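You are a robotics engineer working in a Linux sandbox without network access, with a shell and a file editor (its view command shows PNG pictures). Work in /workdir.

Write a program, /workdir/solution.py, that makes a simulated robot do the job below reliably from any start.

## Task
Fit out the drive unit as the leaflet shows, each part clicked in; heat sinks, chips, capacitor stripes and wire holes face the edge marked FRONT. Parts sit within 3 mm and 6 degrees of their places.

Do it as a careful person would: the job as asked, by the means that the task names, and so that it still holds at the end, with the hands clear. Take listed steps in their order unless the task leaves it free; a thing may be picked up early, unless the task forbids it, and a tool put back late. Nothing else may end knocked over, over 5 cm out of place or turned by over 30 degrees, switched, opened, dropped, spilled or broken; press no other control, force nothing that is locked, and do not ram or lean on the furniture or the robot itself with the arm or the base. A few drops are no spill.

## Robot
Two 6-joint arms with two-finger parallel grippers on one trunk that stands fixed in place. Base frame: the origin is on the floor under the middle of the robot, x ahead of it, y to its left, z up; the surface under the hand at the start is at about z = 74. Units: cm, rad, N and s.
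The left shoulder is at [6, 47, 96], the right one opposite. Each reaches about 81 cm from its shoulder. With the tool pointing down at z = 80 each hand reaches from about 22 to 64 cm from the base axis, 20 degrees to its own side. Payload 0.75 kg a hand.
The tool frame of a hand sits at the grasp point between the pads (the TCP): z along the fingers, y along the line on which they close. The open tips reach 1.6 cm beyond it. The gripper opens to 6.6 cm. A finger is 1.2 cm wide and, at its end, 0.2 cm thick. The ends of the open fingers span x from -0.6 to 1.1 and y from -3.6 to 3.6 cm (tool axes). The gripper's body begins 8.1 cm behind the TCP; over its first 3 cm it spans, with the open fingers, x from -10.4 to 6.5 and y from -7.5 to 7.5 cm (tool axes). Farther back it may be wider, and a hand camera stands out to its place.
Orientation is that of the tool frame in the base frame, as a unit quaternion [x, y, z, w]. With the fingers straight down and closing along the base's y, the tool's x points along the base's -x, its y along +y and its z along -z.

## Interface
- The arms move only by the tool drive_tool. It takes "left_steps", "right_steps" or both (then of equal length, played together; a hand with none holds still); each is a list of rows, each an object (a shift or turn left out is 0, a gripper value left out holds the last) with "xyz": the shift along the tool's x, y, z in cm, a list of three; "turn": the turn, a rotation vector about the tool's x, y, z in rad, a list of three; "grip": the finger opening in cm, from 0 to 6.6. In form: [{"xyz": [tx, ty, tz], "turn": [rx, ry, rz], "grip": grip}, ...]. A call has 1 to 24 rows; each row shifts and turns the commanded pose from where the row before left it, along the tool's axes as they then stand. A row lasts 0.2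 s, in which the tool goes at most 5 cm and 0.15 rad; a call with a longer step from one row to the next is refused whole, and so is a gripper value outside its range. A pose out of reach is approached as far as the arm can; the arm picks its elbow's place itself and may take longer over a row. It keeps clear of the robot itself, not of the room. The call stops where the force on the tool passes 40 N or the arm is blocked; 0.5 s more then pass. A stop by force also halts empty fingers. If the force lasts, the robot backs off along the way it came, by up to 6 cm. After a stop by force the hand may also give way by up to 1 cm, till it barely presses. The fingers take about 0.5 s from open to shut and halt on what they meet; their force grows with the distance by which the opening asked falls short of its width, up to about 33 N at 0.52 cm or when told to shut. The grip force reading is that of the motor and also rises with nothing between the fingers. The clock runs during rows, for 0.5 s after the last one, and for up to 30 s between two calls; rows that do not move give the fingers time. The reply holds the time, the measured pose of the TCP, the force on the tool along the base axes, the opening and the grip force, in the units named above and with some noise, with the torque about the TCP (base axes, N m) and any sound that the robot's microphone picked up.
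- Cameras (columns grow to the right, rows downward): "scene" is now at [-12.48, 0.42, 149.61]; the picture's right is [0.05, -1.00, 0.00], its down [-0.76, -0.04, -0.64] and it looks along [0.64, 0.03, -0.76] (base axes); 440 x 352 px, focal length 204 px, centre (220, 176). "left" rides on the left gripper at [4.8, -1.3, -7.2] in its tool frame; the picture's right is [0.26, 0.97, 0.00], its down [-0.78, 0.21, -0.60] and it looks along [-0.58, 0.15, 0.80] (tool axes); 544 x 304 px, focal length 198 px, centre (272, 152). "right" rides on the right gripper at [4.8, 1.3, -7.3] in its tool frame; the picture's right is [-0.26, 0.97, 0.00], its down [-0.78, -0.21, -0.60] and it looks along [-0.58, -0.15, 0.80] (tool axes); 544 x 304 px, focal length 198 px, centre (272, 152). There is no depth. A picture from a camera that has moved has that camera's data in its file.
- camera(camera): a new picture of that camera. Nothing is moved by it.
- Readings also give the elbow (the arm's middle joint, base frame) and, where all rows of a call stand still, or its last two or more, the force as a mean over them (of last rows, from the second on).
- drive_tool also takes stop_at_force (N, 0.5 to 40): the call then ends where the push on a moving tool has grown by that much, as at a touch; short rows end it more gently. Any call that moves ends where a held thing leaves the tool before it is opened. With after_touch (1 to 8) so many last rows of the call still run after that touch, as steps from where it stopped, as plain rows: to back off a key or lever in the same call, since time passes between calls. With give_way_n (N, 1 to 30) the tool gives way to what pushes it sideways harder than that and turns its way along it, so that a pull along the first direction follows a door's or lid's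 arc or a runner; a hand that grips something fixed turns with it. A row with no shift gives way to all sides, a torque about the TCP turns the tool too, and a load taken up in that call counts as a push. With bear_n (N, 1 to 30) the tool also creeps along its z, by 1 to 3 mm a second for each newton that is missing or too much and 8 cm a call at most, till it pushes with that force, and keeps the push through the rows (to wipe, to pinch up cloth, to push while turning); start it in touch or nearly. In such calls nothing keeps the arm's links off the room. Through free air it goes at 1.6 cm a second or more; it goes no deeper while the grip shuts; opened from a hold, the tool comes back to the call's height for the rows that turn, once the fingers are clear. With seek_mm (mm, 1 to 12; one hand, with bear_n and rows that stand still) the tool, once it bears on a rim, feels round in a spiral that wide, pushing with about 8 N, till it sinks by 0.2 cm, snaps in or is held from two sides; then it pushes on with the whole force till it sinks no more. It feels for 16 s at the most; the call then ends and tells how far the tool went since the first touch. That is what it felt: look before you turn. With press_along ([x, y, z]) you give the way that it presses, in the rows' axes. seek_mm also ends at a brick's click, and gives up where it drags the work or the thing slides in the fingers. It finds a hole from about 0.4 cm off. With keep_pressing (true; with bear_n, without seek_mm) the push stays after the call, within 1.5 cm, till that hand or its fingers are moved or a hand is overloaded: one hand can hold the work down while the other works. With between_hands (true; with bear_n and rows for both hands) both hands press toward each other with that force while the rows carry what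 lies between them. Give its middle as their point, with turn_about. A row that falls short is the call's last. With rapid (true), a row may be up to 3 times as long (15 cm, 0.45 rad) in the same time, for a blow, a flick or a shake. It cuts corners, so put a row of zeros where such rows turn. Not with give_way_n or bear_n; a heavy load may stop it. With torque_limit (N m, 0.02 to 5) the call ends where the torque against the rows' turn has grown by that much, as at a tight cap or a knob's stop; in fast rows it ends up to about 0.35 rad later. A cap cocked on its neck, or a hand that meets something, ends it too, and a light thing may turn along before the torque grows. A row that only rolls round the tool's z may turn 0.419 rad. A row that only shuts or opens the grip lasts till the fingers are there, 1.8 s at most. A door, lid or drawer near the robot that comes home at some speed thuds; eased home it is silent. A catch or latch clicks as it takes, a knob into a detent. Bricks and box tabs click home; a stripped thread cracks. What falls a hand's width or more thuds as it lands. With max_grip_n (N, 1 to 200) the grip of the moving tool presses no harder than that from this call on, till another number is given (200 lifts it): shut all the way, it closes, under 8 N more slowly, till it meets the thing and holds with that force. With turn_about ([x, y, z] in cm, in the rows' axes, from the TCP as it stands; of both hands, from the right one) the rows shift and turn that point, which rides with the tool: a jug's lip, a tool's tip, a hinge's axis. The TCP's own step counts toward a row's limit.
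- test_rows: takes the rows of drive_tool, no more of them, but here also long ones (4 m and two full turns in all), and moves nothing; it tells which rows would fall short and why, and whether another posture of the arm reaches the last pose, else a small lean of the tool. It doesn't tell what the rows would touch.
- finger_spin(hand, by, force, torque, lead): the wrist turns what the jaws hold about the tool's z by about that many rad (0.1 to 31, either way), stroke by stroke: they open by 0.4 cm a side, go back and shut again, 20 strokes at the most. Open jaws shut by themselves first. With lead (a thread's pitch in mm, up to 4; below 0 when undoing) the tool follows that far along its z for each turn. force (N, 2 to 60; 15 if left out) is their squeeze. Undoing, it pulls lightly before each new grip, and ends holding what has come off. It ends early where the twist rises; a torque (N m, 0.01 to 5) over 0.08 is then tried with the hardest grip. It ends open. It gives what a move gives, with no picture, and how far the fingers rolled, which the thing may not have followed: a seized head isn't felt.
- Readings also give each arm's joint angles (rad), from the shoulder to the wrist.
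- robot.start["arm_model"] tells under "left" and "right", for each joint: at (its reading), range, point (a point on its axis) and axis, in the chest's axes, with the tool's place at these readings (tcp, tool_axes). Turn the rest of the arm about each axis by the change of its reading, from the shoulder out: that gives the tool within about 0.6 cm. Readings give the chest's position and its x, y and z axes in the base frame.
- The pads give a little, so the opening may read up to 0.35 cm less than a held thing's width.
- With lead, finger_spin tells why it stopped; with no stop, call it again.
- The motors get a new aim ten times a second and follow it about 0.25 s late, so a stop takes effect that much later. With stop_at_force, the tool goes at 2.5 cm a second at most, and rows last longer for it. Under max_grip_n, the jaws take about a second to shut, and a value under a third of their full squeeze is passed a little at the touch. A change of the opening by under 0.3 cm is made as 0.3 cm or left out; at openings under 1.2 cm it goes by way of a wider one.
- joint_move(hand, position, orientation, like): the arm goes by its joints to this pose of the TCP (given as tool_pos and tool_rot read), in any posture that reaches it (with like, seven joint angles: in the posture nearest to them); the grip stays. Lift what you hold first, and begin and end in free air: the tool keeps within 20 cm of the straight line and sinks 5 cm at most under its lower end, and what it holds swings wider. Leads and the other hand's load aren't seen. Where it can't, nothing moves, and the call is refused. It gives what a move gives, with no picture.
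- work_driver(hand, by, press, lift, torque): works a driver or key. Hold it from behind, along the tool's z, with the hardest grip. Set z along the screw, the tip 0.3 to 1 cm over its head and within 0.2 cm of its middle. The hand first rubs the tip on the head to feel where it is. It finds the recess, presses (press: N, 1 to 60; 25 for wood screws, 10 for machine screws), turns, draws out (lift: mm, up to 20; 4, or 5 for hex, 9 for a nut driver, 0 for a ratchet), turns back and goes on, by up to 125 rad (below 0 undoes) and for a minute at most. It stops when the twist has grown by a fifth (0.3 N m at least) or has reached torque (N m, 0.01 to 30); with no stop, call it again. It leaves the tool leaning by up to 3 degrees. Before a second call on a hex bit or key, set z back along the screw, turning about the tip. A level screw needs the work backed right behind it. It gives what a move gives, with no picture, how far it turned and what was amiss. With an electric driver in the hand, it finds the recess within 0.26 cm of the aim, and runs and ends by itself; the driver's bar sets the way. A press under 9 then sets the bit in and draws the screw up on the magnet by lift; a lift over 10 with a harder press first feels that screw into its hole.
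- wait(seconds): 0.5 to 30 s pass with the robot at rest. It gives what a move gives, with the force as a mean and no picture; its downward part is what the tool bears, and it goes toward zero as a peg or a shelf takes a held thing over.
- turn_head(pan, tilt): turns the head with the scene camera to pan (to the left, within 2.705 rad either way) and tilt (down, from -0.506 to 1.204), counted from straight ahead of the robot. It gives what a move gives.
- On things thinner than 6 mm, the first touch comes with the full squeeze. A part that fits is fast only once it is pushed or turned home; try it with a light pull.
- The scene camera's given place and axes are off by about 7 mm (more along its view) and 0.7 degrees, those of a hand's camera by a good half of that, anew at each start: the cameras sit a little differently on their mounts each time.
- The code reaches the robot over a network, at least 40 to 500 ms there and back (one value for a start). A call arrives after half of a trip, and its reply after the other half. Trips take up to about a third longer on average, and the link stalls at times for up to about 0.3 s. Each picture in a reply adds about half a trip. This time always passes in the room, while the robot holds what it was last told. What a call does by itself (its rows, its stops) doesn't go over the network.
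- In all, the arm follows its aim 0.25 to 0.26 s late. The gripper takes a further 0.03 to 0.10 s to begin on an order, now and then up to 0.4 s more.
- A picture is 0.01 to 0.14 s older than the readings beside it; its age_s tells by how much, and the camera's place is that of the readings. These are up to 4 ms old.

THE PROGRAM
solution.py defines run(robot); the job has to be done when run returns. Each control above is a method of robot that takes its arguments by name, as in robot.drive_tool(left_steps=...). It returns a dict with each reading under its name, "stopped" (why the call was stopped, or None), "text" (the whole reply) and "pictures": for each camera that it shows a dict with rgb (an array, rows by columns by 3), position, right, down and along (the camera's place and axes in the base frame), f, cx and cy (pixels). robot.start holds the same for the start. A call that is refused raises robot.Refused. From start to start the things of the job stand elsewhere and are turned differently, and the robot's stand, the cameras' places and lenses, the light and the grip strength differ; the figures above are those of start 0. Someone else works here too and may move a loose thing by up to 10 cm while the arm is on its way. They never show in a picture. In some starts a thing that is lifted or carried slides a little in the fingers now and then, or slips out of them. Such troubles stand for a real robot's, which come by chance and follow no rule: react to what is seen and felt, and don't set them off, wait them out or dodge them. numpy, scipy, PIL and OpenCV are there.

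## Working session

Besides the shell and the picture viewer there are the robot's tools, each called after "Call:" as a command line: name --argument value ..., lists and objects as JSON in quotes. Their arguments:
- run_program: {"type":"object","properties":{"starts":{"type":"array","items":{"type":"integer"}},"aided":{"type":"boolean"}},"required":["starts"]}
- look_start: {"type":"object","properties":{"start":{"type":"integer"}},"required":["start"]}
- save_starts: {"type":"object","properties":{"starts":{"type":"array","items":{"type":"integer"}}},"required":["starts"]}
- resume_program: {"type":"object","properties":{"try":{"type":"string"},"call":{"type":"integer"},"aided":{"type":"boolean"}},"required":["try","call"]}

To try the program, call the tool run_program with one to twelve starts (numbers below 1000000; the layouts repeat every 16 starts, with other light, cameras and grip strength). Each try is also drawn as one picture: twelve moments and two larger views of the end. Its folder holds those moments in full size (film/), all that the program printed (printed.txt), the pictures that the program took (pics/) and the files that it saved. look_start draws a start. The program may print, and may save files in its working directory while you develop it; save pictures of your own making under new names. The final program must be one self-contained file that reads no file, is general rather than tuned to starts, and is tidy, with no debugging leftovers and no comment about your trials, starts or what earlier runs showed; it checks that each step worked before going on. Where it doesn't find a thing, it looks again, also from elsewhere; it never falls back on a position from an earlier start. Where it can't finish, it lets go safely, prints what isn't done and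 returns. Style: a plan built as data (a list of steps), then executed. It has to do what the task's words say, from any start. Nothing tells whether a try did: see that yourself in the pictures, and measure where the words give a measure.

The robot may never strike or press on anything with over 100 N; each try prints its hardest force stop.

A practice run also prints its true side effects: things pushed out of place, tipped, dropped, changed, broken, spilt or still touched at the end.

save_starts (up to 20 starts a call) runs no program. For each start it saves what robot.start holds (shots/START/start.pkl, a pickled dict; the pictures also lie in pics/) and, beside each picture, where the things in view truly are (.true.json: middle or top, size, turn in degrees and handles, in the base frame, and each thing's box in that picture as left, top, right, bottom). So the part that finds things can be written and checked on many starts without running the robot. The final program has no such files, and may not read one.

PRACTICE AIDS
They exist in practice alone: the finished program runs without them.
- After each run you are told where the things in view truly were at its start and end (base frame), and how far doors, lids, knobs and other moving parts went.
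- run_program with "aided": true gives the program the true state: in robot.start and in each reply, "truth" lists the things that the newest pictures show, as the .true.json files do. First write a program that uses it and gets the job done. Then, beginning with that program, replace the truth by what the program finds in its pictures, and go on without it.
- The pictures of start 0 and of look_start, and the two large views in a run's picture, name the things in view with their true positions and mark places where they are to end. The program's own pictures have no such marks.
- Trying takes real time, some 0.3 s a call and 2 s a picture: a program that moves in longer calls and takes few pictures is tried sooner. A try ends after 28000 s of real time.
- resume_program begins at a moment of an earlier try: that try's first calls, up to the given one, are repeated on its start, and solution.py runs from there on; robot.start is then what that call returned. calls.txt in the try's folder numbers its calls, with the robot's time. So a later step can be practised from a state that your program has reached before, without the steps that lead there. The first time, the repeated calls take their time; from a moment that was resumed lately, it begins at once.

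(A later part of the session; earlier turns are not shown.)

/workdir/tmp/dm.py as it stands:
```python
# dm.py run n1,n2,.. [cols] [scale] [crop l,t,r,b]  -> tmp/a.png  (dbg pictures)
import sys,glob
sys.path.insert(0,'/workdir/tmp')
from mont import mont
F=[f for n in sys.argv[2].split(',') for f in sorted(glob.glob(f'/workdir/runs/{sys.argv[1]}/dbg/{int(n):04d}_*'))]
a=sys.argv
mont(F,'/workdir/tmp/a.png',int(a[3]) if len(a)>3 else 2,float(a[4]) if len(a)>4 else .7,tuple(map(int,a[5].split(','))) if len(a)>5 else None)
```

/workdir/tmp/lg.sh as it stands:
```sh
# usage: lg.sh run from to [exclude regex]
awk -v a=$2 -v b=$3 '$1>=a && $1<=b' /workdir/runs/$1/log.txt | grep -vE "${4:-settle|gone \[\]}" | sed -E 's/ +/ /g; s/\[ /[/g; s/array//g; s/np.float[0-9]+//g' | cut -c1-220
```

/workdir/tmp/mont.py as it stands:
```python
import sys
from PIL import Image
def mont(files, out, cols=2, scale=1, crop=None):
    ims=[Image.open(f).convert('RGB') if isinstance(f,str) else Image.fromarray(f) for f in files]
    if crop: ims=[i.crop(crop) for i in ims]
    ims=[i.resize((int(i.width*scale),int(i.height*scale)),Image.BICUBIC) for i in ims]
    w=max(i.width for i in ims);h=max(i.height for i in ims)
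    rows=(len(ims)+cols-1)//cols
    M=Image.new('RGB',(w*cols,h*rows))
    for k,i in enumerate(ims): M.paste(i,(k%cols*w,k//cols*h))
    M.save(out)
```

```bash
cd /workdir; sh tmp/lg.sh 019_start42 296 345 'press|settle|gone \[\]|tray|hold' | cut -c1-150; sh tmp/lg.sh 019_start42 726 750 'press|settle|gone \[\]|tray|hold' | cut -c1-150; python3 tmp/dm.py 019_start42 39,342,728,746 2 0.7
```

```text
301 496 << ['heard: snap']
303 497 SEEN relay True [0.14 -0. -0.07 0.78 -0.21 0.42] lean 30.43 [('true', ([0.02, -0.23, 0. ]), 1.0, 1)]
305 501 STEP Step(part='capacitor', x=4.5, y=2.4) cpu 28.57
305 501 plan 0 0.15 pick 0.08 skew 0.0 right close[1. 0. 0.] along[0. 0. -1.] tip[0. 0. 2.1]
308 508 wanted ('capacitor', 0.89, 3.0, ([0.19, 0.87, -0.16, 0.63, -0.31, 0.03]), 1)
308 508 blob [49.97 -24.14 75.5 ] ('2-way terminal block', ([50.35, -24.53, 75.08]), 'up', ([-0.03, -0. , -1. ]), 0.77, 1.3, 8)
308 508 cost 0.08 0.07 sunk 0.17
311 515 shut 2.34 2.49 [-0.05 -0.02 0.03 -0.04 -0.09 -0.07]
314 518 move 0 0.08 0
317 526 board 0.67 10.19 [0.02 -0.09 -0.08 0.62 -0.1 -0.07]
319 529 board 0.57 3.0 [-0.04 0.07 -0. 0.31 0.37 -0.12]
320 532 over [-0.07 -0.13 1.55 0.17 0.15 0.09]
332 546 << ['heard: snap']
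334 548 SEEN capacitor True [-0.08 0.11 0.09 0.38 0.2 -0.2 ] lean 1.39 [('true', ([0.04, -0.19, 0.1 ]), 0.0, 2)]
336 552 STEP Step(part='capacitor', x=10.3, y=2.4) cpu 30.51
336 552 plan 0 1.28 pick 0.7 skew 0.0 right close[1. 0. 0.] along[0. -0.38 -0.92] tip[0. -0.2 2.1]
338 557 wanted ('capacitor', 0.84, 4.1, ([1.09, 0.69, -0.22, 0.12, -0.42, -0.49]), 3)
338 557 blob [66.04 -14.66 75.5 ] ('3-way terminal block', ([66.71, -14.81, 75.15]), 'up', ([-0.01, -0.03, 1. ]), 0.87, 1.9, 5)
338 557 make sure capacitor [1.0, 0.87, 0.86]
340 560 wanted ('capacitor', 0.85, 3.7, ([-0.06, -0.12, -0.26, -0.14, 0.24, 0.29]), 3)
340 560 blob [65.96 -30.18 75.5 ] ('choke', ([67.23, -31.02, 74.71]), 'up', ([0.01, 0.01, 1. ]), 0.82, 1.4, 1)
340 560 make sure capacitor [1.0, 0.88, 0.83]
342 567 wanted ('capacitor', 0.97, 2.4, ([-0.07, 0.18, -0.06, -0.08, -0.03, -1.01]), 1)
342 567 blob [58.29 -34.28 75.5 ] ('2-way terminal block', ([58.6 , -34.44, 75.03]), 'up', ([-0.01, -0.01, 1. ]), 0.72, 1.6, 3)
342 567 plan 0 1.08 pick 0.5 skew 0.0 right close[1. 0. 0.] along[0. -0.38 -0.92] tip[0. -0.2 2.1]
344 573 wanted ('capacitor', 0.87, 4.1, ([0.06, -0.14, -0.28, 0.1 , -0.47, -0.72]), 2)
344 573 blob [65.67 -30.09 75.5 ] ('choke', ([67.08, -31.03, 74.82]), 'up', ([0.01, 0.02, 1. ]), 0.76, 1.3, 1)
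344 573 cost 0.5 0.53 sunk 0.29
726 1209 STEP Step(part='4-way terminal block', x=9.0, y=-7.2) cpu 68.56
726 1209 plan 0 0.56 pick 0.1 skew 0.0 right close[0. 1. 0.] along[0. 0. -1.] tip[0. 0. 1.3]
728 1212 wanted ('4-way terminal block', 0.77, 1.3, ([-0.9 , 0.16, 2.67, -2.19, -179.64, 0.15]), 3)
728 1212 make sure 4-way terminal block [1.0, 0.99, 0.98]
730 1215 wanted ('4-way terminal block', 0.8, 1.2, ([-0.1 , 0.04, -0.02, 0.32, -0.75, -0.34]), 3)
730 1215 make sure 4-way terminal block [1.0, 0.98, 0.89]
732 1219 wanted None
732 1219 look at [65.75 -14.84 75.5 ] 0
734 1222 look at [71.13 -8.9 75.5 ] 0
736 1226 look at [48.58 -24.09 75.5 ] 0
738 1230 board 0.72 10.77 [-0.16 -0.05 0.25 -0.13 0.19 -0.01]
740 1234 look at [51.51 -11.53 75.5 ] 0
742 1238 board 0.75 89.75 [-0.01 0.09 0.08 1.43 1.31 0.03]
742 1238 blob [48.31 -15.7 77.9 ] ('4-way terminal block', ([48.9 , -14.96, 75.7 ]), 'up', ([-0.23, 0.08, 0.97]), 0.56, 1.2, 1)
742 1238 look at [50.45 -17.25 75.5 ] 0
744 1240 board 0.73 91.94 [-0.13 0.09 0.26 1.21 1.95 0.29]
744 1240 look at [61.85 -35.29 75.5 ] 0
746 1243 blob [61.2 -34.86 75.5 ] ('2-way terminal block', ([60.66, -34.7 , 75.61]), 'up', ([0., 0., 1.]), 0.87, 2.3, 1)
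746 1243 look at [48.31 -15.7 77.9 ] 0
748 1247 board 0.61 29.23 [-0.06 0.08 -0.05 1.16 0.6 0.23]
748 1247 look at [45.26 -13.92 77.9 ] 0
750 1249 board 0.69 1.49 [-0.06 0.1 0.02 0.14 0.05 -0.08]
750 1249 blob [41.66 -17.7 77.9 ] None
750 1249 look at [41.66 -17.7 77.9 ] 0
```

View /workdir/tmp/a.png

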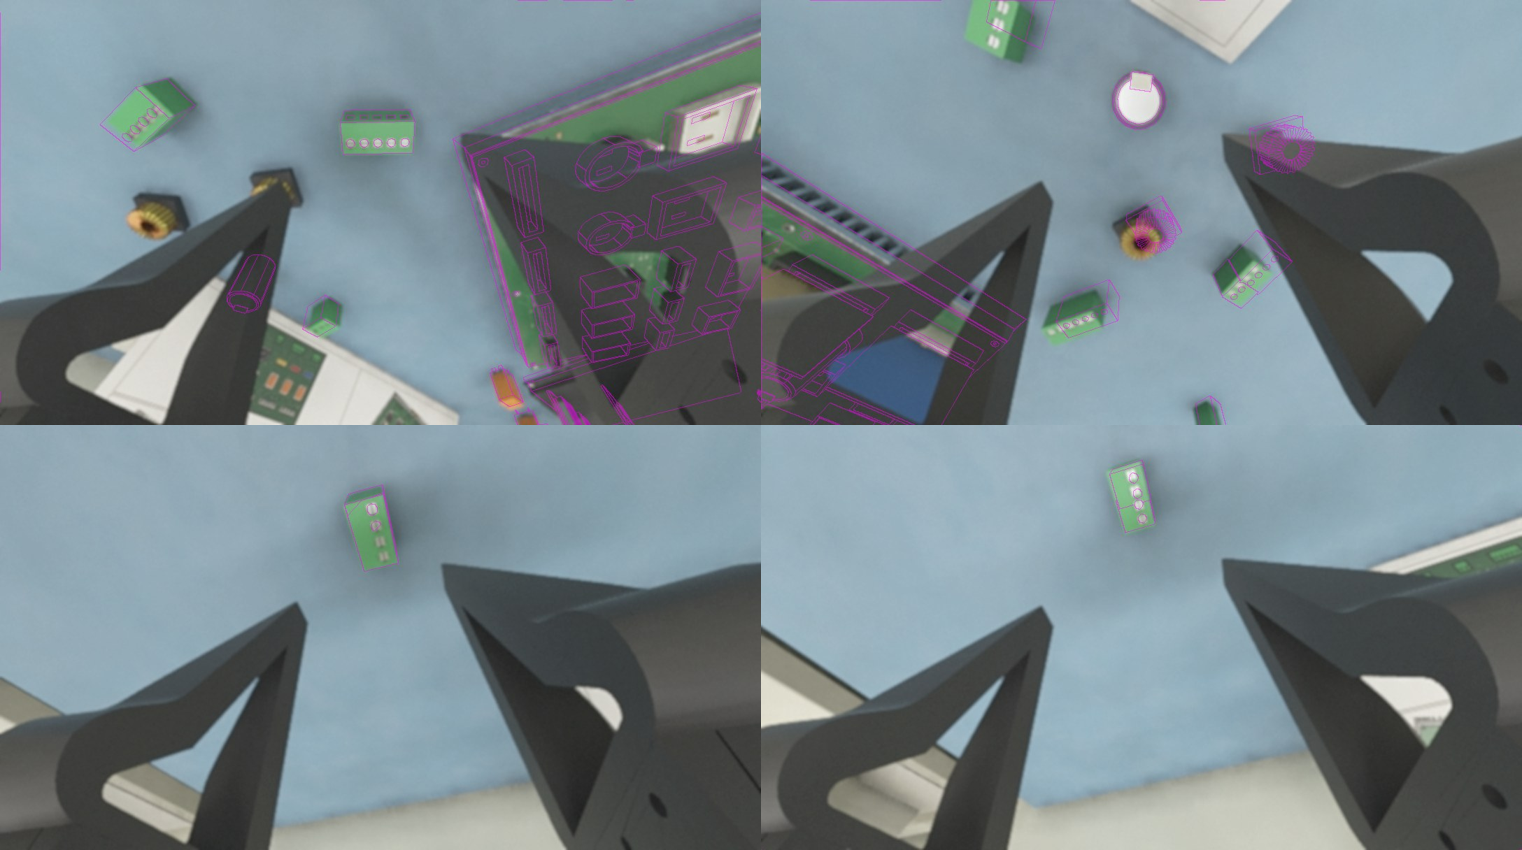

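```bash
cd /workdir && wc -l src/*.py && cat src/i_work.py
```

```text
   104 src/a_geom.py
    76 src/b_shapes.py
   179 src/b_things.py
   239 src/c_vision.py
   136 src/d_arm.py
   189 src/e_room.py
   224 src/e_scan.py
   229 src/f_body.py
   306 src/g_eyes.py
   238 src/h_plan.py
   304 src/i_work.py
  2224 total
# ---------------------------------------------------------------- doing the work

TRIES = 16
EMPTY = 0.08
ROUND = ('capacitor', 'choke')


def centred(kind, hold, pinch):
    """A part's pose in the hand once the pads have squared it up and brought it to their middle."""
    line = hold[:3, :3] @ pinch[:3, 1]
    if kind.sort in ROUND and abs(pinch[2, 1]) < 0.5:
        line = Y - hold[1, 2] * hold[:3, 2]
    point = carry(hold @ pinch, PADS)
    return pose_of(point * (1, 0, 1), rot_of(np.cross(line, Y))) @ pose_of(-point) @ hold


def fit_held(arm, view, leeway, twist, slides=((0, 0, 0),)):
    """The best fit of the part in a hand, starting from each of these slides (x, z, swivel) between the pads."""
    part, pads = arm.part, inverse(arm.mount) @ pose_of(PADS)
    lie = pose_of(-PADS) @ centred(part.kind, arm.hold, arm.pinch)
    rolls, back = part.kind.sort in ROUND, adjoint(inverse(lie))
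    doubt = back @ np.diag((0.1 * leeway, 0.04, 0.1 * leeway, 0.01, (0.07 if rolls else 0.03) * twist, 0.01)) ** 2 @ back.T
    doubt[5, 5] += rolls * (0.03 * twist) ** 2
    fit = partial(Fit, view, part.shape, prior=np.linalg.inv(doubt), expected=pads @ lie)
    rough = sorted((fit(pads @ pose_of((x, 0, z), rot_y(swivel)) @ lie, (2, 2)) for x, z, swivel in slides), key=Fit.evidence)
    return max((fit(each.pose, (2, 2, 1, 1)) for each in rough[-1 - len(rough) // 25:]), key=Fit.evidence)


def has_slid(shape, firm, loose, odds):
    """Whether a loose fit puts a part elsewhere than a firm one does, and is that much better."""
    moved = np.abs(carry(firm.pose, shape.corners) - carry(loose.pose, shape.corners)).max()
    LOG('  hold', 'firm', firm.match, round(firm.evidence()), 'loose', loose.match, round(loose.evidence()), dstep(firm.pose, loose.pose))  #D
    return moved > 0.22 and loose.evidence() + 500 > odds * (max(firm.evidence(), 0) + 500)


def fit_offered(giver, view, pose, leeway):
    """The fit of a part that the other hand holds out near a pose; its distance is better known than seen."""
    shape, expected = giver.part.shape, inverse(view.pose) @ pose
    sight, about = shape.middle - inverse(expected)[:3, 3], adjoint(pose_of(-shape.middle))
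    prior = belief(np.eye(3), leeway, 0.02 * leeway)
    prior[:3, :3] += np.outer(sight, sight) / (0.07 * norm(sight)) ** 2
    hand = slide(view, hand_shape(giver.gap, 3, giver.part, giver.hold), expected @ inverse(giver.hold), 2, 50 * leeway)[1]
    starts = (expected, hand @ giver.hold, slide(view, shape, expected, 2, 50 * leeway)[1])
    return max((Fit(view, shape, start, (2, 2, 2, 1, 1, 1), about.T @ prior @ about, expected) for start in starts), key=Fit.evidence)


class Fitter:
    """Carries out the steps of the plan."""

    def __init__(self, robot):
        self.room = Room()
        self.body = Body(robot, self.room)
        self.eyes = Eyes(self.body)
        self.presses, self.inspections, self.unsure = 0, 0, False
        self.clicked = []

    def go(self, arm, pose, grip=None):
        """Travels to a pose, with the other arm out of the way."""
        self.body.park(self.body.other(arm))
        self.body.travel(arm, pose, grip)

    def take(self, arm, part, pose, grip, excess):
        """Shuts the fingers on a part that is at a pose; tells whether their opening fits it."""
        self.body.grip(arm, 0)
        LOG('  shut', arm.gap, grip.widths, dstep(inverse(grip.poses), inverse(arm.pose) @ pose))  #D
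        if not max(EMPTY, 0.6 * grip.widths - 0.6) < arm.gap < grip.widths + excess:
            return False
        arm.part, arm.pinch, arm.hold = part, grip.poses, centred(part.kind, inverse(arm.pose) @ pose, grip.poses)
        self.presses, self.inspections, self.unsure = 0, 0, False
        return True

    def let_go(self, arm, away, spare=0.8):
        """Opens the fingers a little and draws the hand back to a pose."""
        arm.part = None
        self.body.grip(arm, opening(arm.gap, spare + 0.1))
        self.body.glide(arm, away)

    def view_held(self, arm):
        if arm.gap < EMPTY:
            raise Setback(f'the {arm.part.name} left the fingers')
        return self.eyes.view(arm)

    def check_hold(self, arm, leeway=0.4):
        """Takes a picture and corrects the pose of the part in a hand by it; raises if the part seems to have slid."""
        view, up = self.view_held(arm), arm.pose[2, :3]
        firm = fit_held(arm, view, leeway, leeway)
        loose = fit_held(arm, view, 4, 4, [(-up[0] * by, -up[2] * by, 0) for by in (0, 0.35, 0.7, 1.05)])
        view.im = overlay(view, arm.part.shape, firm.pose); SAVE('hold', view.im)  #D
        if has_slid(arm.part.shape, firm, loose, 1.1 + 0.4 * self.inspections):
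            self.unsure = True
            raise Setback(f'the {arm.part.name} may have slid')
        arm.hold = arm.mount @ firm.pose
        return view

    def inspect(self, arm):
        """Finds how a part lies in the hand, from two pictures over the bare mat laid on each other."""
        views = []
        for spin in (-0.25, 0.25):
            self.body.travel(arm, pose_of((33, 46 * arm.side, 94), rot_z(spin) @ DOWN))
            views.append(self.view_held(arm))
        view = views[1]
        view.rgb = cv2.addWeighted(views[0].rgb, 0.5, view.rgb, 0.5, 0)
        fit = fit_held(arm, view, 1, 1)
        for twist, swivels in ((0.7, [0]), (4, np.linspace(-0.26, 0.26, 5))):
            slides = itertools.product(np.linspace(-1.05, 1.05, 7), np.linspace(-1.5, 1.5, 6), swivels)
            looser = fit_held(arm, view, 4, twist, slides)
            fit = looser if has_slid(arm.part.shape, fit, looser, 1.08) else fit
        old = arm.hold  #D
        arm.hold = arm.mount @ fit.pose
        LOG('  INSPECTED', dstep(old, arm.hold)); SAVE('hold', overlay(view, arm.part.shape, inverse(arm.mount) @ arm.hold))  #D
        self.unsure, self.inspections = False, self.inspections + 1

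    def roomy_gap(self, arm, part, pose, gaps):
        """Of these openings the widest that leaves room round the fingers near a part, else the one with most room."""
        boxes = [box for box in self.room.boxes(part) if box is not BENCH]
        room = clearance(boxes, placed(pose, hand_balls(arm.side, gaps)))
        return gaps[np.argmax(np.minimum(room, 0.5) + gaps / 5 * (room > 0.2))]

    def pick(self, planner, planned, arm, skew, grip):
        body, cost = self.body, planner.pick_cost(planned, arm, planned.turned(skew), grip)
        before = backed_off(planned.turned(skew) @ grip.poses)
        self.go(arm, before, self.roomy_gap(arm, planned, before, opening(grip.widths, np.array([3.5, 2.5, 1.6]))))
        part = self.eyes.read(self.eyes.view(arm), planned)
        if not part:
            self.eyes.lost.append(planned.middle)
            raise Setback(f'the {planned.name} is not where it was')
        if len(part.rivals) > 1 and part.looks < 4:
            return self.eyes.make_sure(part)
        pose = min(part.turned(skew) @ twins_of(part.kind), key=lambda twin: apart(twin, planned.turned(skew))[1])
        LOG('  cost', cost, planner.pick_cost(part, arm, pose, grip), 'sunk', part.sunk)  #D
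        if not part.like(planned, 0.15, 1) or norm(part.middle - planned.middle) > 1.5:
            return None
        if planner.pick_cost(part, arm, pose, grip) > cost + 0.3 * part.looks:
            return None
        spares = np.array([1.6, 1.3, 1.0, 0.7]) + 3 * abs(skew)
        gap = self.roomy_gap(arm, part, backed_off(pose @ grip.poses, 0.3), opening(grip.widths, spares))
        pose = shifted(pose, -0.8 * part.sunk * Z)
        goal = pose @ grip.poses
        body.glide(arm, backed_off(goal, 2.6), grip=gap)
        body.settle(arm, backed_off(goal, 2.3), within=(0.15, 0.15, 0.6), moves=2)
        body.settle(arm, goal)
        if not self.take(arm, part, pose, grip, 0.5):
            body.grip(arm, gap)
            raise Setback(f'the fingers missed the {part.name}')
        self.room.parts.remove(part)
        if not body.lift(arm):
            self.let_go(arm, backed_off(goal))
            raise Setback(f'the {part.name} does not come up')
        return self.check_hold(arm, 1 + 20 * abs(skew))

    def set_down(self, arm, pose):
        body, part = self.body, arm.part
        self.go(arm, shifted(pose @ inverse(arm.hold), LIFT * Z))
        self.check_hold(arm)
        body.settle(arm, shifted(pose @ inverse(arm.hold), 0.8 * Z), within=(1, 1, 0.6), moves=2)
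        body.press(arm, arm.hold[:3, 3], np.r_[carry(arm.pose, arm.hold[:3, 3])[:2], pose[2, 3]], -1, 4)
        rested = self.room.lying(part.name, pose_of((arm.pose @ arm.hold)[:3, 3], pose[:3, :3]))
        rested.score, rested.rivals = 1.0, [rested]
        self.room.add(rested)
        self.let_go(arm, backed_off(arm.pose), 1.4)

    def hand_over(self, giver, pose, grip):
        body, taker, part, away = self.body, self.body.other(giver), giver.part, pose_of(-BACK_OFF * Z)
        self.go(giver, pose @ inverse(giver.hold))
        self.check_hold(giver)
        pose = giver.pose @ giver.hold
        body.travel(taker, pose @ grip.poses @ away, opening(grip.widths, 3.0))
        for leeway, back in ((0.6, 2.5), (0.3, 0)):
            view = self.eyes.view(taker, offer=True)
            fit = fit_offered(giver, view, pose, leeway)
            LOG('  offered', fit.match, dstep(pose, view.pose @ fit.pose)); SAVE('offer', overlay(view, part.shape, fit.pose))  #D
            if fit.match < 0.35:
                raise Setback(f'the {taker.name} hand does not make out the {part.name}')
            pose = view.pose @ fit.pose
            goal = pose @ grip.poses @ pose_of(-back * Z)
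            body.glide(taker, goal, grip=opening(grip.widths, 1.3))
            body.settle(taker, goal, within=np.full(3, 0.12 + 0.08 * back), moves=4)
        if giver.gap < EMPTY or not self.take(taker, part, pose, grip, 0.1):
            self.let_go(taker, taker.pose @ away, max(grip.widths - taker.gap, 0) + 1.2)
            raise Setback(f'the {taker.name} hand missed the {part.name}')
        self.let_go(giver, giver.pose @ away, 1.2)
        body.park(giver)
        self.check_hold(taker, 1.5)

    def grip_higher(self, arm, foot):
        """Takes a new hold, nearer to its top, of a part that stands in its socket with its foot at this height."""
        body, part, hand = self.body, arm.part, shifted(arm.pose, (foot - (arm.pose @ arm.hold)[2, 3]) * Z)
        pose, depth = hand @ arm.hold, foot + part.shape.high[2] - carry(hand, TIP)[2]
        LOG('  HIGHER', depth)  #D
        arm.part = None
        body.grip(arm, opening(arm.gap, 0.8))
        body.settle(arm, shifted(hand, np.clip(depth - 0.55, 0, 0.7) * Z), within=(0.12, 0.12, 0.18))
        body.grip(arm, 0)
        arm.part, arm.hold = part, inverse(arm.pose) @ pose

    def insert(self, arm, seat, step):
        body, rim, clicks = self.body, KINDS[step.part].socket.top - FLOOR, self.body.clicks
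        self.go(arm, shifted(self.room.board @ seat @ inverse(arm.hold), LIFT * Z))
        for height, within in ((1.9, (0.3, 0.3, 0.7)), (0.8, (0.15, 0.15, 0.5))):
            view = self.check_hold(arm)
            pose = self.eyes.keep_board(view) @ seat
            SAVE('hold', overlay(view, board_shape(self.room.filled), view.fit.pose, im=view.im, col=(255, 255, 0)))  #D
            over = shifted(pose @ inverse(arm.hold), (rim + height) * Z)
            if norm((over - arm.pose)[:2, 3]) > 1:
                body.glide(arm, shifted(over, (arm.pose - over)[2, 3] * Z))
            body.settle(arm, over, arm.hold[:3, 3], within)
        LOG('  over', dstep(pose, arm.pose @ arm.hold))  #D
        # The camera judges worst how far the part lies along the pads, so later presses try to both sides.
        aside = np.cross(arm.pose[:3, 1], Z) * (0, 0, -0.25, 0.25)[self.presses % 4]
        self.presses, self.inspections, self.unsure = self.presses + 1, 0, True
        for holds_left in (2, 1, 0):
            body.press(arm, arm.hold[:3, 3], pose[:3, 3] + aside, rim, min(27 + 3 * (self.presses - holds_left), 28))
            reached = arm.pose @ arm.hold
            LOG('  SEEN', step.part, body.clicks > clicks, dstep(pose, reached), 'lean', np.arccos(-arm.pose[2, 2]) / DEG, truly(step, arm))  #D
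            if body.clicks > clicks:
                self.clicked.append(step)
                break
            tips = placed(arm.pose, hand_balls(arm.side, arm.gap, TIPS))[:, 2].min() - pose[2, 3]
            tips_on_rim = tips < rim + 0.3 and -0.1 < (reached - pose)[2, 3] < rim - 0.15
            if not (tips_on_rim and holds_left) and body.lift(arm):
                raise Setback(f'the {step.part} did not click in')
            if holds_left:
                self.grip_higher(arm, reached[2, 3])
        self.room.filled += (step,)
        self.let_go(arm, backed_off(arm.pose))

    def advance(self, step, whim):
        """Does the next thing that brings a step nearer to its end; tells whether it is done."""
        arm = next((arm for arm in self.body.arms if arm.part), None)
        if arm and self.unsure:
            self.inspect(arm)
        elif arm:
            move, *details = Planner(self.body, step, whim).best_move(arm, self.presses >= 4)
            {'seat': partial(self.insert, step=step), 'rest': self.set_down, 'pass': self.hand_over}[move](arm, *details)
        else:
            self.eyes.search(step.part)
            parts = [part for part in self.room.parts if part.name == step.part]
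            if not parts:
                raise Setback(f'no {step.part} is in sight')
            planner = Planner(self.body, step, whim)
            self.pick(planner, *planner.best_pick(parts))
        return step in self.room.filled

    def recover(self):
        """Notes a part that has been lost, and draws the hands back from each other and from the bench."""
        body = self.body
        for arm in body.arms:
            if arm.part and arm.gap < EMPTY:
                place = carry(arm.pose, TIP)
                self.eyes.lost.append(np.r_[place[:2], self.room.heights(place[None]) + 1])
                arm.part = None
        for arm in sorted(body.arms, key=lambda arm: bool(arm.part)):
            low = TABLE + 8 - carry(arm.pose, TIP)[2]
            with suppress(Setback):
                if apart(arm.pose, body.other(arm).pose)[0] < 7:
                    body.glide(arm, arm.pose @ pose_of(-BACK_OFF * Z))
                elif low > 1:
                    body.glide(arm, shifted(arm.pose, low * Z) if arm.part else backed_off(arm.pose, low + 1))

    def persist(self, attempt):
        """Repeats an attempt, with more variety after each setback, until it tells that it is done."""
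        setbacks = 0
        for _ in range(4 * TRIES):
            try:
                if attempt(0.4 * setbacks):
                    return True
            except Setback as setback:
                print(setback)
                LOG('SETBACK', setback)  #D
                self.recover()
                setbacks += 1
                if setbacks == TRIES:
                    break
        return False

    def prepare(self, _):
        if self.eyes.scene is None:
            self.eyes.get_bearings()
        self.eyes.search()
        return True

    def clear_away(self, _):
        """Puts down what is still held and takes the hands out of the way."""
        for arm in self.body.arms:
            if arm.part:
                step = next(step for step in PLAN if step.part == arm.part.name)
                self.set_down(arm, Planner(self.body, step).any_rest(arm))
            self.body.park(arm, OPEN)
        return True


def run(robot):
    robot = record(robot)  #D
    fitter = Fitter(robot)
    if fitter.persist(fitter.prepare):
        for step in PLAN:
            LOG('STEP', step, 'cpu', time.process_time())  #D
            if not fitter.persist(partial(fitter.advance, step)):
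                if fitter.persist(fitter.clear_away): continue  #D
                break
    fitter.persist(fitter.clear_away)
    left = [step.part for step in PLAN if step not in fitter.clicked]
    print('Not clicked in: ' + ', '.join(left) if left else 'All parts are clicked in.')
    LOG('END', left, 'cpu', time.process_time())  #D
```

```bash
cd /workdir && cat src/g_eyes.py
```

```text
# ---------------------------------------------------------------- looking

# How far a hand's true pose strays from its calibrated one.
STRAY = np.diag(np.repeat((0.06, 0.25 * DEG), 3) ** 2)


class Eyes:
    """Takes pictures, and learns the place of the board and the errors of the arms from them."""

    def __init__(self, body):
        self.body, self.robot, self.room = body, body.robot, body.room
        self.state = np.zeros(33)
        self.doubt = np.diag(np.r_[ARM_SPREADS, ARM_SPREADS, 0, 0, 0] ** 2)
        self.scene, self.hints, self.lost = None, [], []

    def view(self, arm, offer=False):
        """A picture by a hand's camera; the other arm counts as in the way unless it offers a part."""
        SNAP(self)  #D
        view = View(self.robot.camera(camera=arm.name)['pictures'][arm.name])
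        view.arm, view.reading = arm, arm.reading
        return self.set_up(view, offer)

    def set_up(self, view, offer=False):
        arm = view.arm
        view.pose = arm.truly(view.reading) @ arm.mount
        view.free = 1 - grow(arm.fingers(view), 2)
        return view if offer else view.without(self.outline(view, self.body.other(arm)))

    def outline(self, view, arm):
        """The pixels that an arm covers in a view from elsewhere."""
        camera = inverse(view.pose)
        faces, _ = view.draw(carry(camera @ arm.pose, hand_shape(arm.gap, 11, arm.part, arm.hold).quads))
        mask = grow(np.float32(faces > 0), 3)
        for *middle, radius in placed(camera, np.vstack([placed(arm.pose, hand_balls(arm.side, 0, BODY)), link_balls(arm, arm.joints)])):
            if middle[2] > radius:
                cv2.circle(mask, view.pixels(np.array(middle)).astype(int).tolist(), int(view.f * radius / middle[2]), 1, -1)
        return mask

    def adopt(self, state):
        self.state = state
        self.body.arms[0].errors, self.body.arms[1].errors = state[:15], state[15:30]
        self.room.board = pose_of((*state[30:32], TABLE), rot_z(state[32]))

    def put_board(self, pose):
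        self.adopt(np.r_[self.state[:30], pose[:2, 3], np.arctan2(pose[1, 0], pose[0, 0])])
        self.doubt[30:] = self.doubt[:, 30:] = 0
        self.doubt[30:, 30:] = np.diag((2, 2, 0.04)) ** 2

    def board_from(self, view, state):
        errors = state[:15] if view.arm.side > 0 else state[15:30]
        return inverse(view.arm.truly(view.reading, errors) @ view.arm.mount) @ pose_of((*state[30:32], TABLE), rot_z(state[32]))

    def linearised(self, view, state):
        pose = self.board_from(view, state)
        slopes = np.array([step_between(pose, self.board_from(view, state + d)) for d in 1e-4 * np.eye(33)]).T / 1e-4
        lever = adjoint(inverse(view.arm.mount @ pose))
        return pose, slopes, slopes @ self.doubt @ slopes.T + lever @ STRAY @ lever.T

    def sight_board(self, view, surprise=60):
        """The board's pose as this view has it, or None; a pose that is no surprise goes into the calibration."""
        shape, arm, clear = board_shape(self.room.filled), view.arm, view
        if arm.part:
            clear = view.without(view.draw(carry(inverse(arm.mount) @ arm.hold, arm.part.shape.quads))[0] > 0)
        self.doubt[30:, 30:] += np.diag((0.02, 0.02, 0.001)) ** 2
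        expected, slopes, doubt = self.linearised(view, self.state)
        prior, starts = np.linalg.inv(doubt), [expected]
        if np.trace(doubt[:3, :3]) > 0.2:
            shifts = itertools.product((-4, -2, 0, 2, 4) if self.doubt[30, 30] > 2 else (0,), repeat=2)
            slid = [slide(clear, shape, expected @ pose_of((x, y, 0)), 4, 45, (-0.06, 0, 0.06)) for x, y in shifts]
            starts += [pose for _, pose in sorted(slid, key=lambda each: -each[0])[:4]]
        fit = max((Fit(clear, shape, start, (4, 4, 2, 2, 1, 1), prior, expected) for start in starts), key=Fit.evidence)
        miss = step_between(expected, fit.pose)
        LOG('  board', fit.match, miss @ prior @ miss, dstep(expected, fit.pose)); view.fit = fit  #D
        if fit.match < 0.45 or miss @ prior @ miss > surprise:
            return None
        if miss @ prior @ miss > 60:
            return view.pose @ fit.pose
        state = self.state
        for _ in range(2):
            expected, slopes, doubt = self.linearised(view, state)
            miss = step_between(expected, fit.pose) + slopes @ (state - self.state)
            state = self.state + self.doubt @ slopes.T @ np.linalg.solve(doubt, miss)
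        noise = np.linalg.inv(fit.info + 1e-3 * np.eye(6))
        self.doubt -= self.doubt @ slopes.T @ np.linalg.solve(doubt + noise, slopes @ self.doubt)
        self.adopt(state)
        view.pose = view.arm.truly(view.reading) @ view.arm.mount
        return view.pose @ fit.pose

    def overview(self):
        """The scene camera's picture, with the arms out of the way."""
        for arm in self.body.arms:
            self.body.park(arm)
        view = View(self.robot.camera(camera='scene')['pictures']['scene'])
        view.pose = view.pose if self.scene is None else self.scene
        for arm in self.body.arms:
            view = view.without(self.outline(view, arm))
        return Scan(view, self.room)

    def find_board(self):
        """The board's pose as the scene camera has it; the head turns if it is not in sight."""
        for pan, tilt in ((0, 0.9), (0.35, 0.95), (-0.35, 0.95), (0, 0.9)):
            scan = self.overview()
            pose = scan.slab(board_shape(self.room.filled), ('pcb', 'leaf'), PCB, 1, self.room.board)
            if pose is not None:
                self.put_board(pose)
                return scan, pose
            self.body.note(self.robot.turn_head(pan=pan, tilt=tilt))
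            self.scene = None
        raise Setback('the drive unit is not in sight')

    def keep_board(self, view):
        """The board's pose in a view that ought to show it well; it is sought anew if it has been moved."""
        pose = self.sight_board(view)
        if pose is None:
            self.put_board(self.room.board)
            pose = self.sight_board(view, 200)
        if pose is None:
            self.body.glide(view.arm, shifted(view.arm.pose, 4 * Z))
            self.find_board()
            raise Setback('the drive unit is not where it was')
        return pose

    def calibrate(self, arm):
        """Looks at the board from several sides; tells whether it was seen."""
        away = self.room.board[:3, 3] - arm.shoulder
        heading, reach = rot_z(np.arctan2(away[1], away[0])), min(norm(away[:2]), 56)
        views = [self.view(arm)]
        for spin, tilt, short, height in ((0, 10, 0, 92), (70, 0, 3, 86), (-70, 15, 2, 87)):
            rot = heading @ rot_y(-tilt * DEG) @ rot_z(spin * DEG) @ DOWN
            for back in range(short, 30, 3):
                pose = pose_of(arm.shoulder * (1, 1, 0) + heading @ (reach - back, 0, height), rot)
                if self.body.room_for(arm, arm.joints_for(pose), OPEN, self.room.boxes()).min() > 2.9:
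                    break
            self.body.travel(arm, pose, OPEN)
            views.append(self.view(arm))
        arm.find_mount(views)
        seen = [self.sight_board(self.set_up(view)) is not None for view in views[1:]]
        self.body.park(arm)
        return sum(seen) > 1

    def get_bearings(self):
        """Finds board, leaflet and tray, and calibrates the arms and the scene camera on the board."""
        for arm in self.body.arms:
            scan, board = self.find_board()
            self.room.leaflet = scan.leaflet()
            if not self.calibrate(arm):
                raise Setback(f'the {arm.name} camera does not make out the drive unit')
        camera = scan.view.pose[:3, 3]
        a, b = (carry(pose, PCB * Z) - camera for pose in (board, self.room.board))
        self.scene = scan.view.pose = pose_of(camera, rot_of(np.cross(a, b) / norm(a) / norm(b)) @ scan.view.pose[:3, :3])
        self.room.leaflet, self.room.tray = scan.leaflet(), scan.slab(TRAY, ('black',), 1.3, 2)

    def sight_tray(self, view):
        fit = Fit(view, TRAY, inverse(view.pose) @ self.room.tray, (4, 4, 2, 2), belief(np.eye(3), (0.5, 0.5, 0.3), 0.012))
        LOG('  tray', fit.match, dstep(self.room.tray, view.pose @ fit.pose))  #D
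        if fit.match > 0.55:
            self.room.tray = level(view.pose @ fit.pose)

    def read(self, view, wanted=None):
        """Brings the room up to date with a view; gives the wanted part as it now lies, or None."""
        room = self.room
        for shape, pose, sight in ((board_shape(room.filled), room.board, self.sight_board), (TRAY, room.tray, self.sight_tray)):
            if pose is not None and ((view.draw(carry(inverse(view.pose) @ pose, shape.quads))[0] > 0) * view.free).mean() > 0.07:
                sight(view)
        scan = Scan(view, room)
        if wanted:
            room.parts.remove(wanted)
            self.follow_neighbours(scan, wanted.middle)
            scan.expect()
            pixel = view.pixels(carry(inverse(view.pose), wanted.middle))
            old = wanted  #D
            wanted = scan.recognise({rival.name for rival in wanted.rivals}, pixel, wanted)
            LOG('  wanted', wanted and (wanted.name, round(wanted.match, 2), round(float(wanted.gain), 1), dstep(old.pose, wanted.pose), len(wanted.rivals)))  #D
            if wanted:
                room.add(wanted)
        scan.expect()
        LOG('  gone', [part.name for part in room.parts if part is not wanted and scan.lacks(part)])  #D
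        room.parts = [part for part in room.parts if part is wanted or not scan.lacks(part)]
        if room.tray is not None:
            self.read_slots(scan, room.tray)
        for blob in scan.blobs():
            self.explain(scan, blob)
        SAVE('read', overlay(view, room.shape(), inverse(view.pose)))  #D
        return wanted

    def follow_neighbours(self, scan, place):
        """Corrects the places of the parts round a place."""
        for part in [part for part in self.room.parts if norm(part.middle - place) < 6.5]:
            self.room.parts.remove(part)
            scan.expect()
            seen = scan.follow(part)
            if seen.score and seen.match > 0.7 and norm(seen.middle - part.middle) < 1.5:
                for rival, shift in itertools.product(part.rivals, [(seen.middle - part.middle) * (1, 1, 0)]):
                    rival.pose = shifted(rival.pose, shift)
            self.room.parts.append(part)

    def read_slots(self, scan, tray):
        """Lists the cards that stand in the tray, which also tell which way round it lies."""
        for quarter, (name, x, y) in itertools.product(range(4), SLOTS):
            turned = tray @ pose_of(rot=rot_z(quarter * np.pi / 2))
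            card = self.room.lying(name, turned @ pose_of((x, y, SLOT_FLOOR)))
            near = norm(card.middle - scan.view.pose[:3, 3]) < 24
            if name in self.missing() and near and not self.known(card.middle) and len(scan.shown(card)[0]) > 500:
                card = scan.refine(card, reach=14)
                LOG('  slot', name, quarter, card.middle, card.match, card.gain)  #D
                if card.score and card.match > 0.75:
                    card.rivals, card.looks, self.room.tray = [card], 1, turned
                    self.room.add(card)

    def explain(self, scan, blob):
        """Lists the part that a spot shows, or keeps the spot for a nearer look."""
        sight, missing = blob.place - scan.view.pose[:3, 3], self.missing()
        on_board = self.room.off_board(blob.place) < 0
        names = [name for name in blob.names if name in missing or not on_board]
        if not names or self.known(blob.place) or norm(sight) > 45:
            return
        if blob.whole and norm(sight) < 24 and sight[2] < -0.65 * norm(sight):
            part = scan.recognise(names, blob.pixel)
            LOG('  blob', blob.place, part and (part.name, part.middle, 'up', part.pose[2, :3], round(part.match, 2), round(float(part.gain), 1), len(part.rivals)))  #D
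            if part and self.known(part.middle):
                return
            if part and (part.match > 0.7 and part.gain > 1.4 or part.name in missing and not on_board):
                self.room.add(part)
                scan.expect()
                return
        self.hints.append((norm(sight) + 10 * on_board, blob))

    def known(self, place):
        """Whether a known part, loose or fitted, lies at a place."""
        room = self.room
        things = [(part.shape, part.pose) for part in room.parts]
        things += [(KINDS[step.part].shape, room.board @ seat_of(step)) for step in room.filled]
        return any(distances(box_of(pose, shape.low, shape.high), place) < 0.4 for shape, pose in things)

    def missing(self):
        there = [part.name for part in self.room.parts + [arm.part for arm in self.body.arms] if part and not part.hopeless]
        return Counter(step.part for step in PLAN if step not in self.room.filled) - Counter(there)

    def look_at(self, place, unlike=()):
        """A near view of a place by a free hand, or None."""
        body = self.body
        for distance, arm in itertools.product((10, 15, 20), sorted(body.arms, key=lambda arm: -arm.side * place[1])):
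            if norm(body.other(arm).pose[:3, 3] - place) < 30:
                body.park(body.other(arm))
            pose = body.viewpoint(arm, place, distance, unlike)
            if pose is not None:
                body.travel(arm, pose, OPEN)
                return self.view(arm)
        return None

    def places(self, names, thorough):
        """Where to look for parts of these names, the likeliest places first."""
        def hinted(within, most):
            for _ in range(most):
                hints = [hint for hint in self.hints if hint[0] < within and not self.known(hint[1].place)
                         and set(hint[1].names) & set(self.missing()) & names]
                if hints:
                    place = min(hints, key=lambda hint: hint[0])[1].place
                    self.hints = [hint for hint in self.hints if norm(hint[1].place - place) > 3]
                    yield place

        yield from self.lost
        yield from hinted(34, 3)
        blobs = sorted(self.overview().blobs(afar=True), key=lambda blob: (not names & set(blob.names), -blob.place[1]))
        yield from (blob.place for blob in blobs if self.room.off_board(blob.place) > 0 and abs(blob.place[1]) < 57)
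        yield from hinted(45 if thorough else 24, 8)
        yield from (np.array([x, 44 * side, TABLE + 1.5]) for side in (1, -1) for x in (34, 48))
        yield from hinted(45 if thorough else 24, 4)
        if thorough:
            over = carry(self.room.board, list(itertools.product((-9, 0, 9), (-5, 5), [PCB + 1])))
            for place in itertools.chain(over, ((x, y, TABLE + 1.5) for y in range(48, -49, -16) for x in (24, 40, 56, 72))):
                yield np.array(place)
                yield from hinted(34, 2)

    def search(self, name=None):
        """Looks round for all parts that are still to be fitted, or everywhere for one of a name."""
        def found():
            return any(part.name == name and not part.hopeless for part in self.room.parts) if name else not self.missing()

        looks = []
        for place in self.places({name} if name else set(KINDS), bool(name)) if self.lost or not found() else ():
            sights = [sight for spot, sight in looks if norm(spot - place) < 3]
            if len(sights) < 2 and not self.known(place):
                LOG(' look at', place, len(sights))  #D
                view = self.look_at(place, sights)
                if view:
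                    looks.append((place, place - view.pose[:3, 3]))
                    self.read(view)
            if found():
                break
        self.lost = []
        for part in [part for part in self.room.parts if part.name == name and not found()]:
            self.make_sure(part)

    def make_sure(self, part):
        """Looks at a part from more sides while it might lie another way than is thought."""
        sights = []
        while part in self.room.parts and (len(part.rivals) > 1 or part.hopeless) and len(sights) < 3:
            LOG(' make sure', part.name, [round(float(r.score / part.score), 2) for r in part.rivals])  #D
            view = self.look_at(part.middle, sights)
            if not view:
                break
            sights.append(part.middle - view.pose[:3, 3])
            part = self.read(view, part)
```

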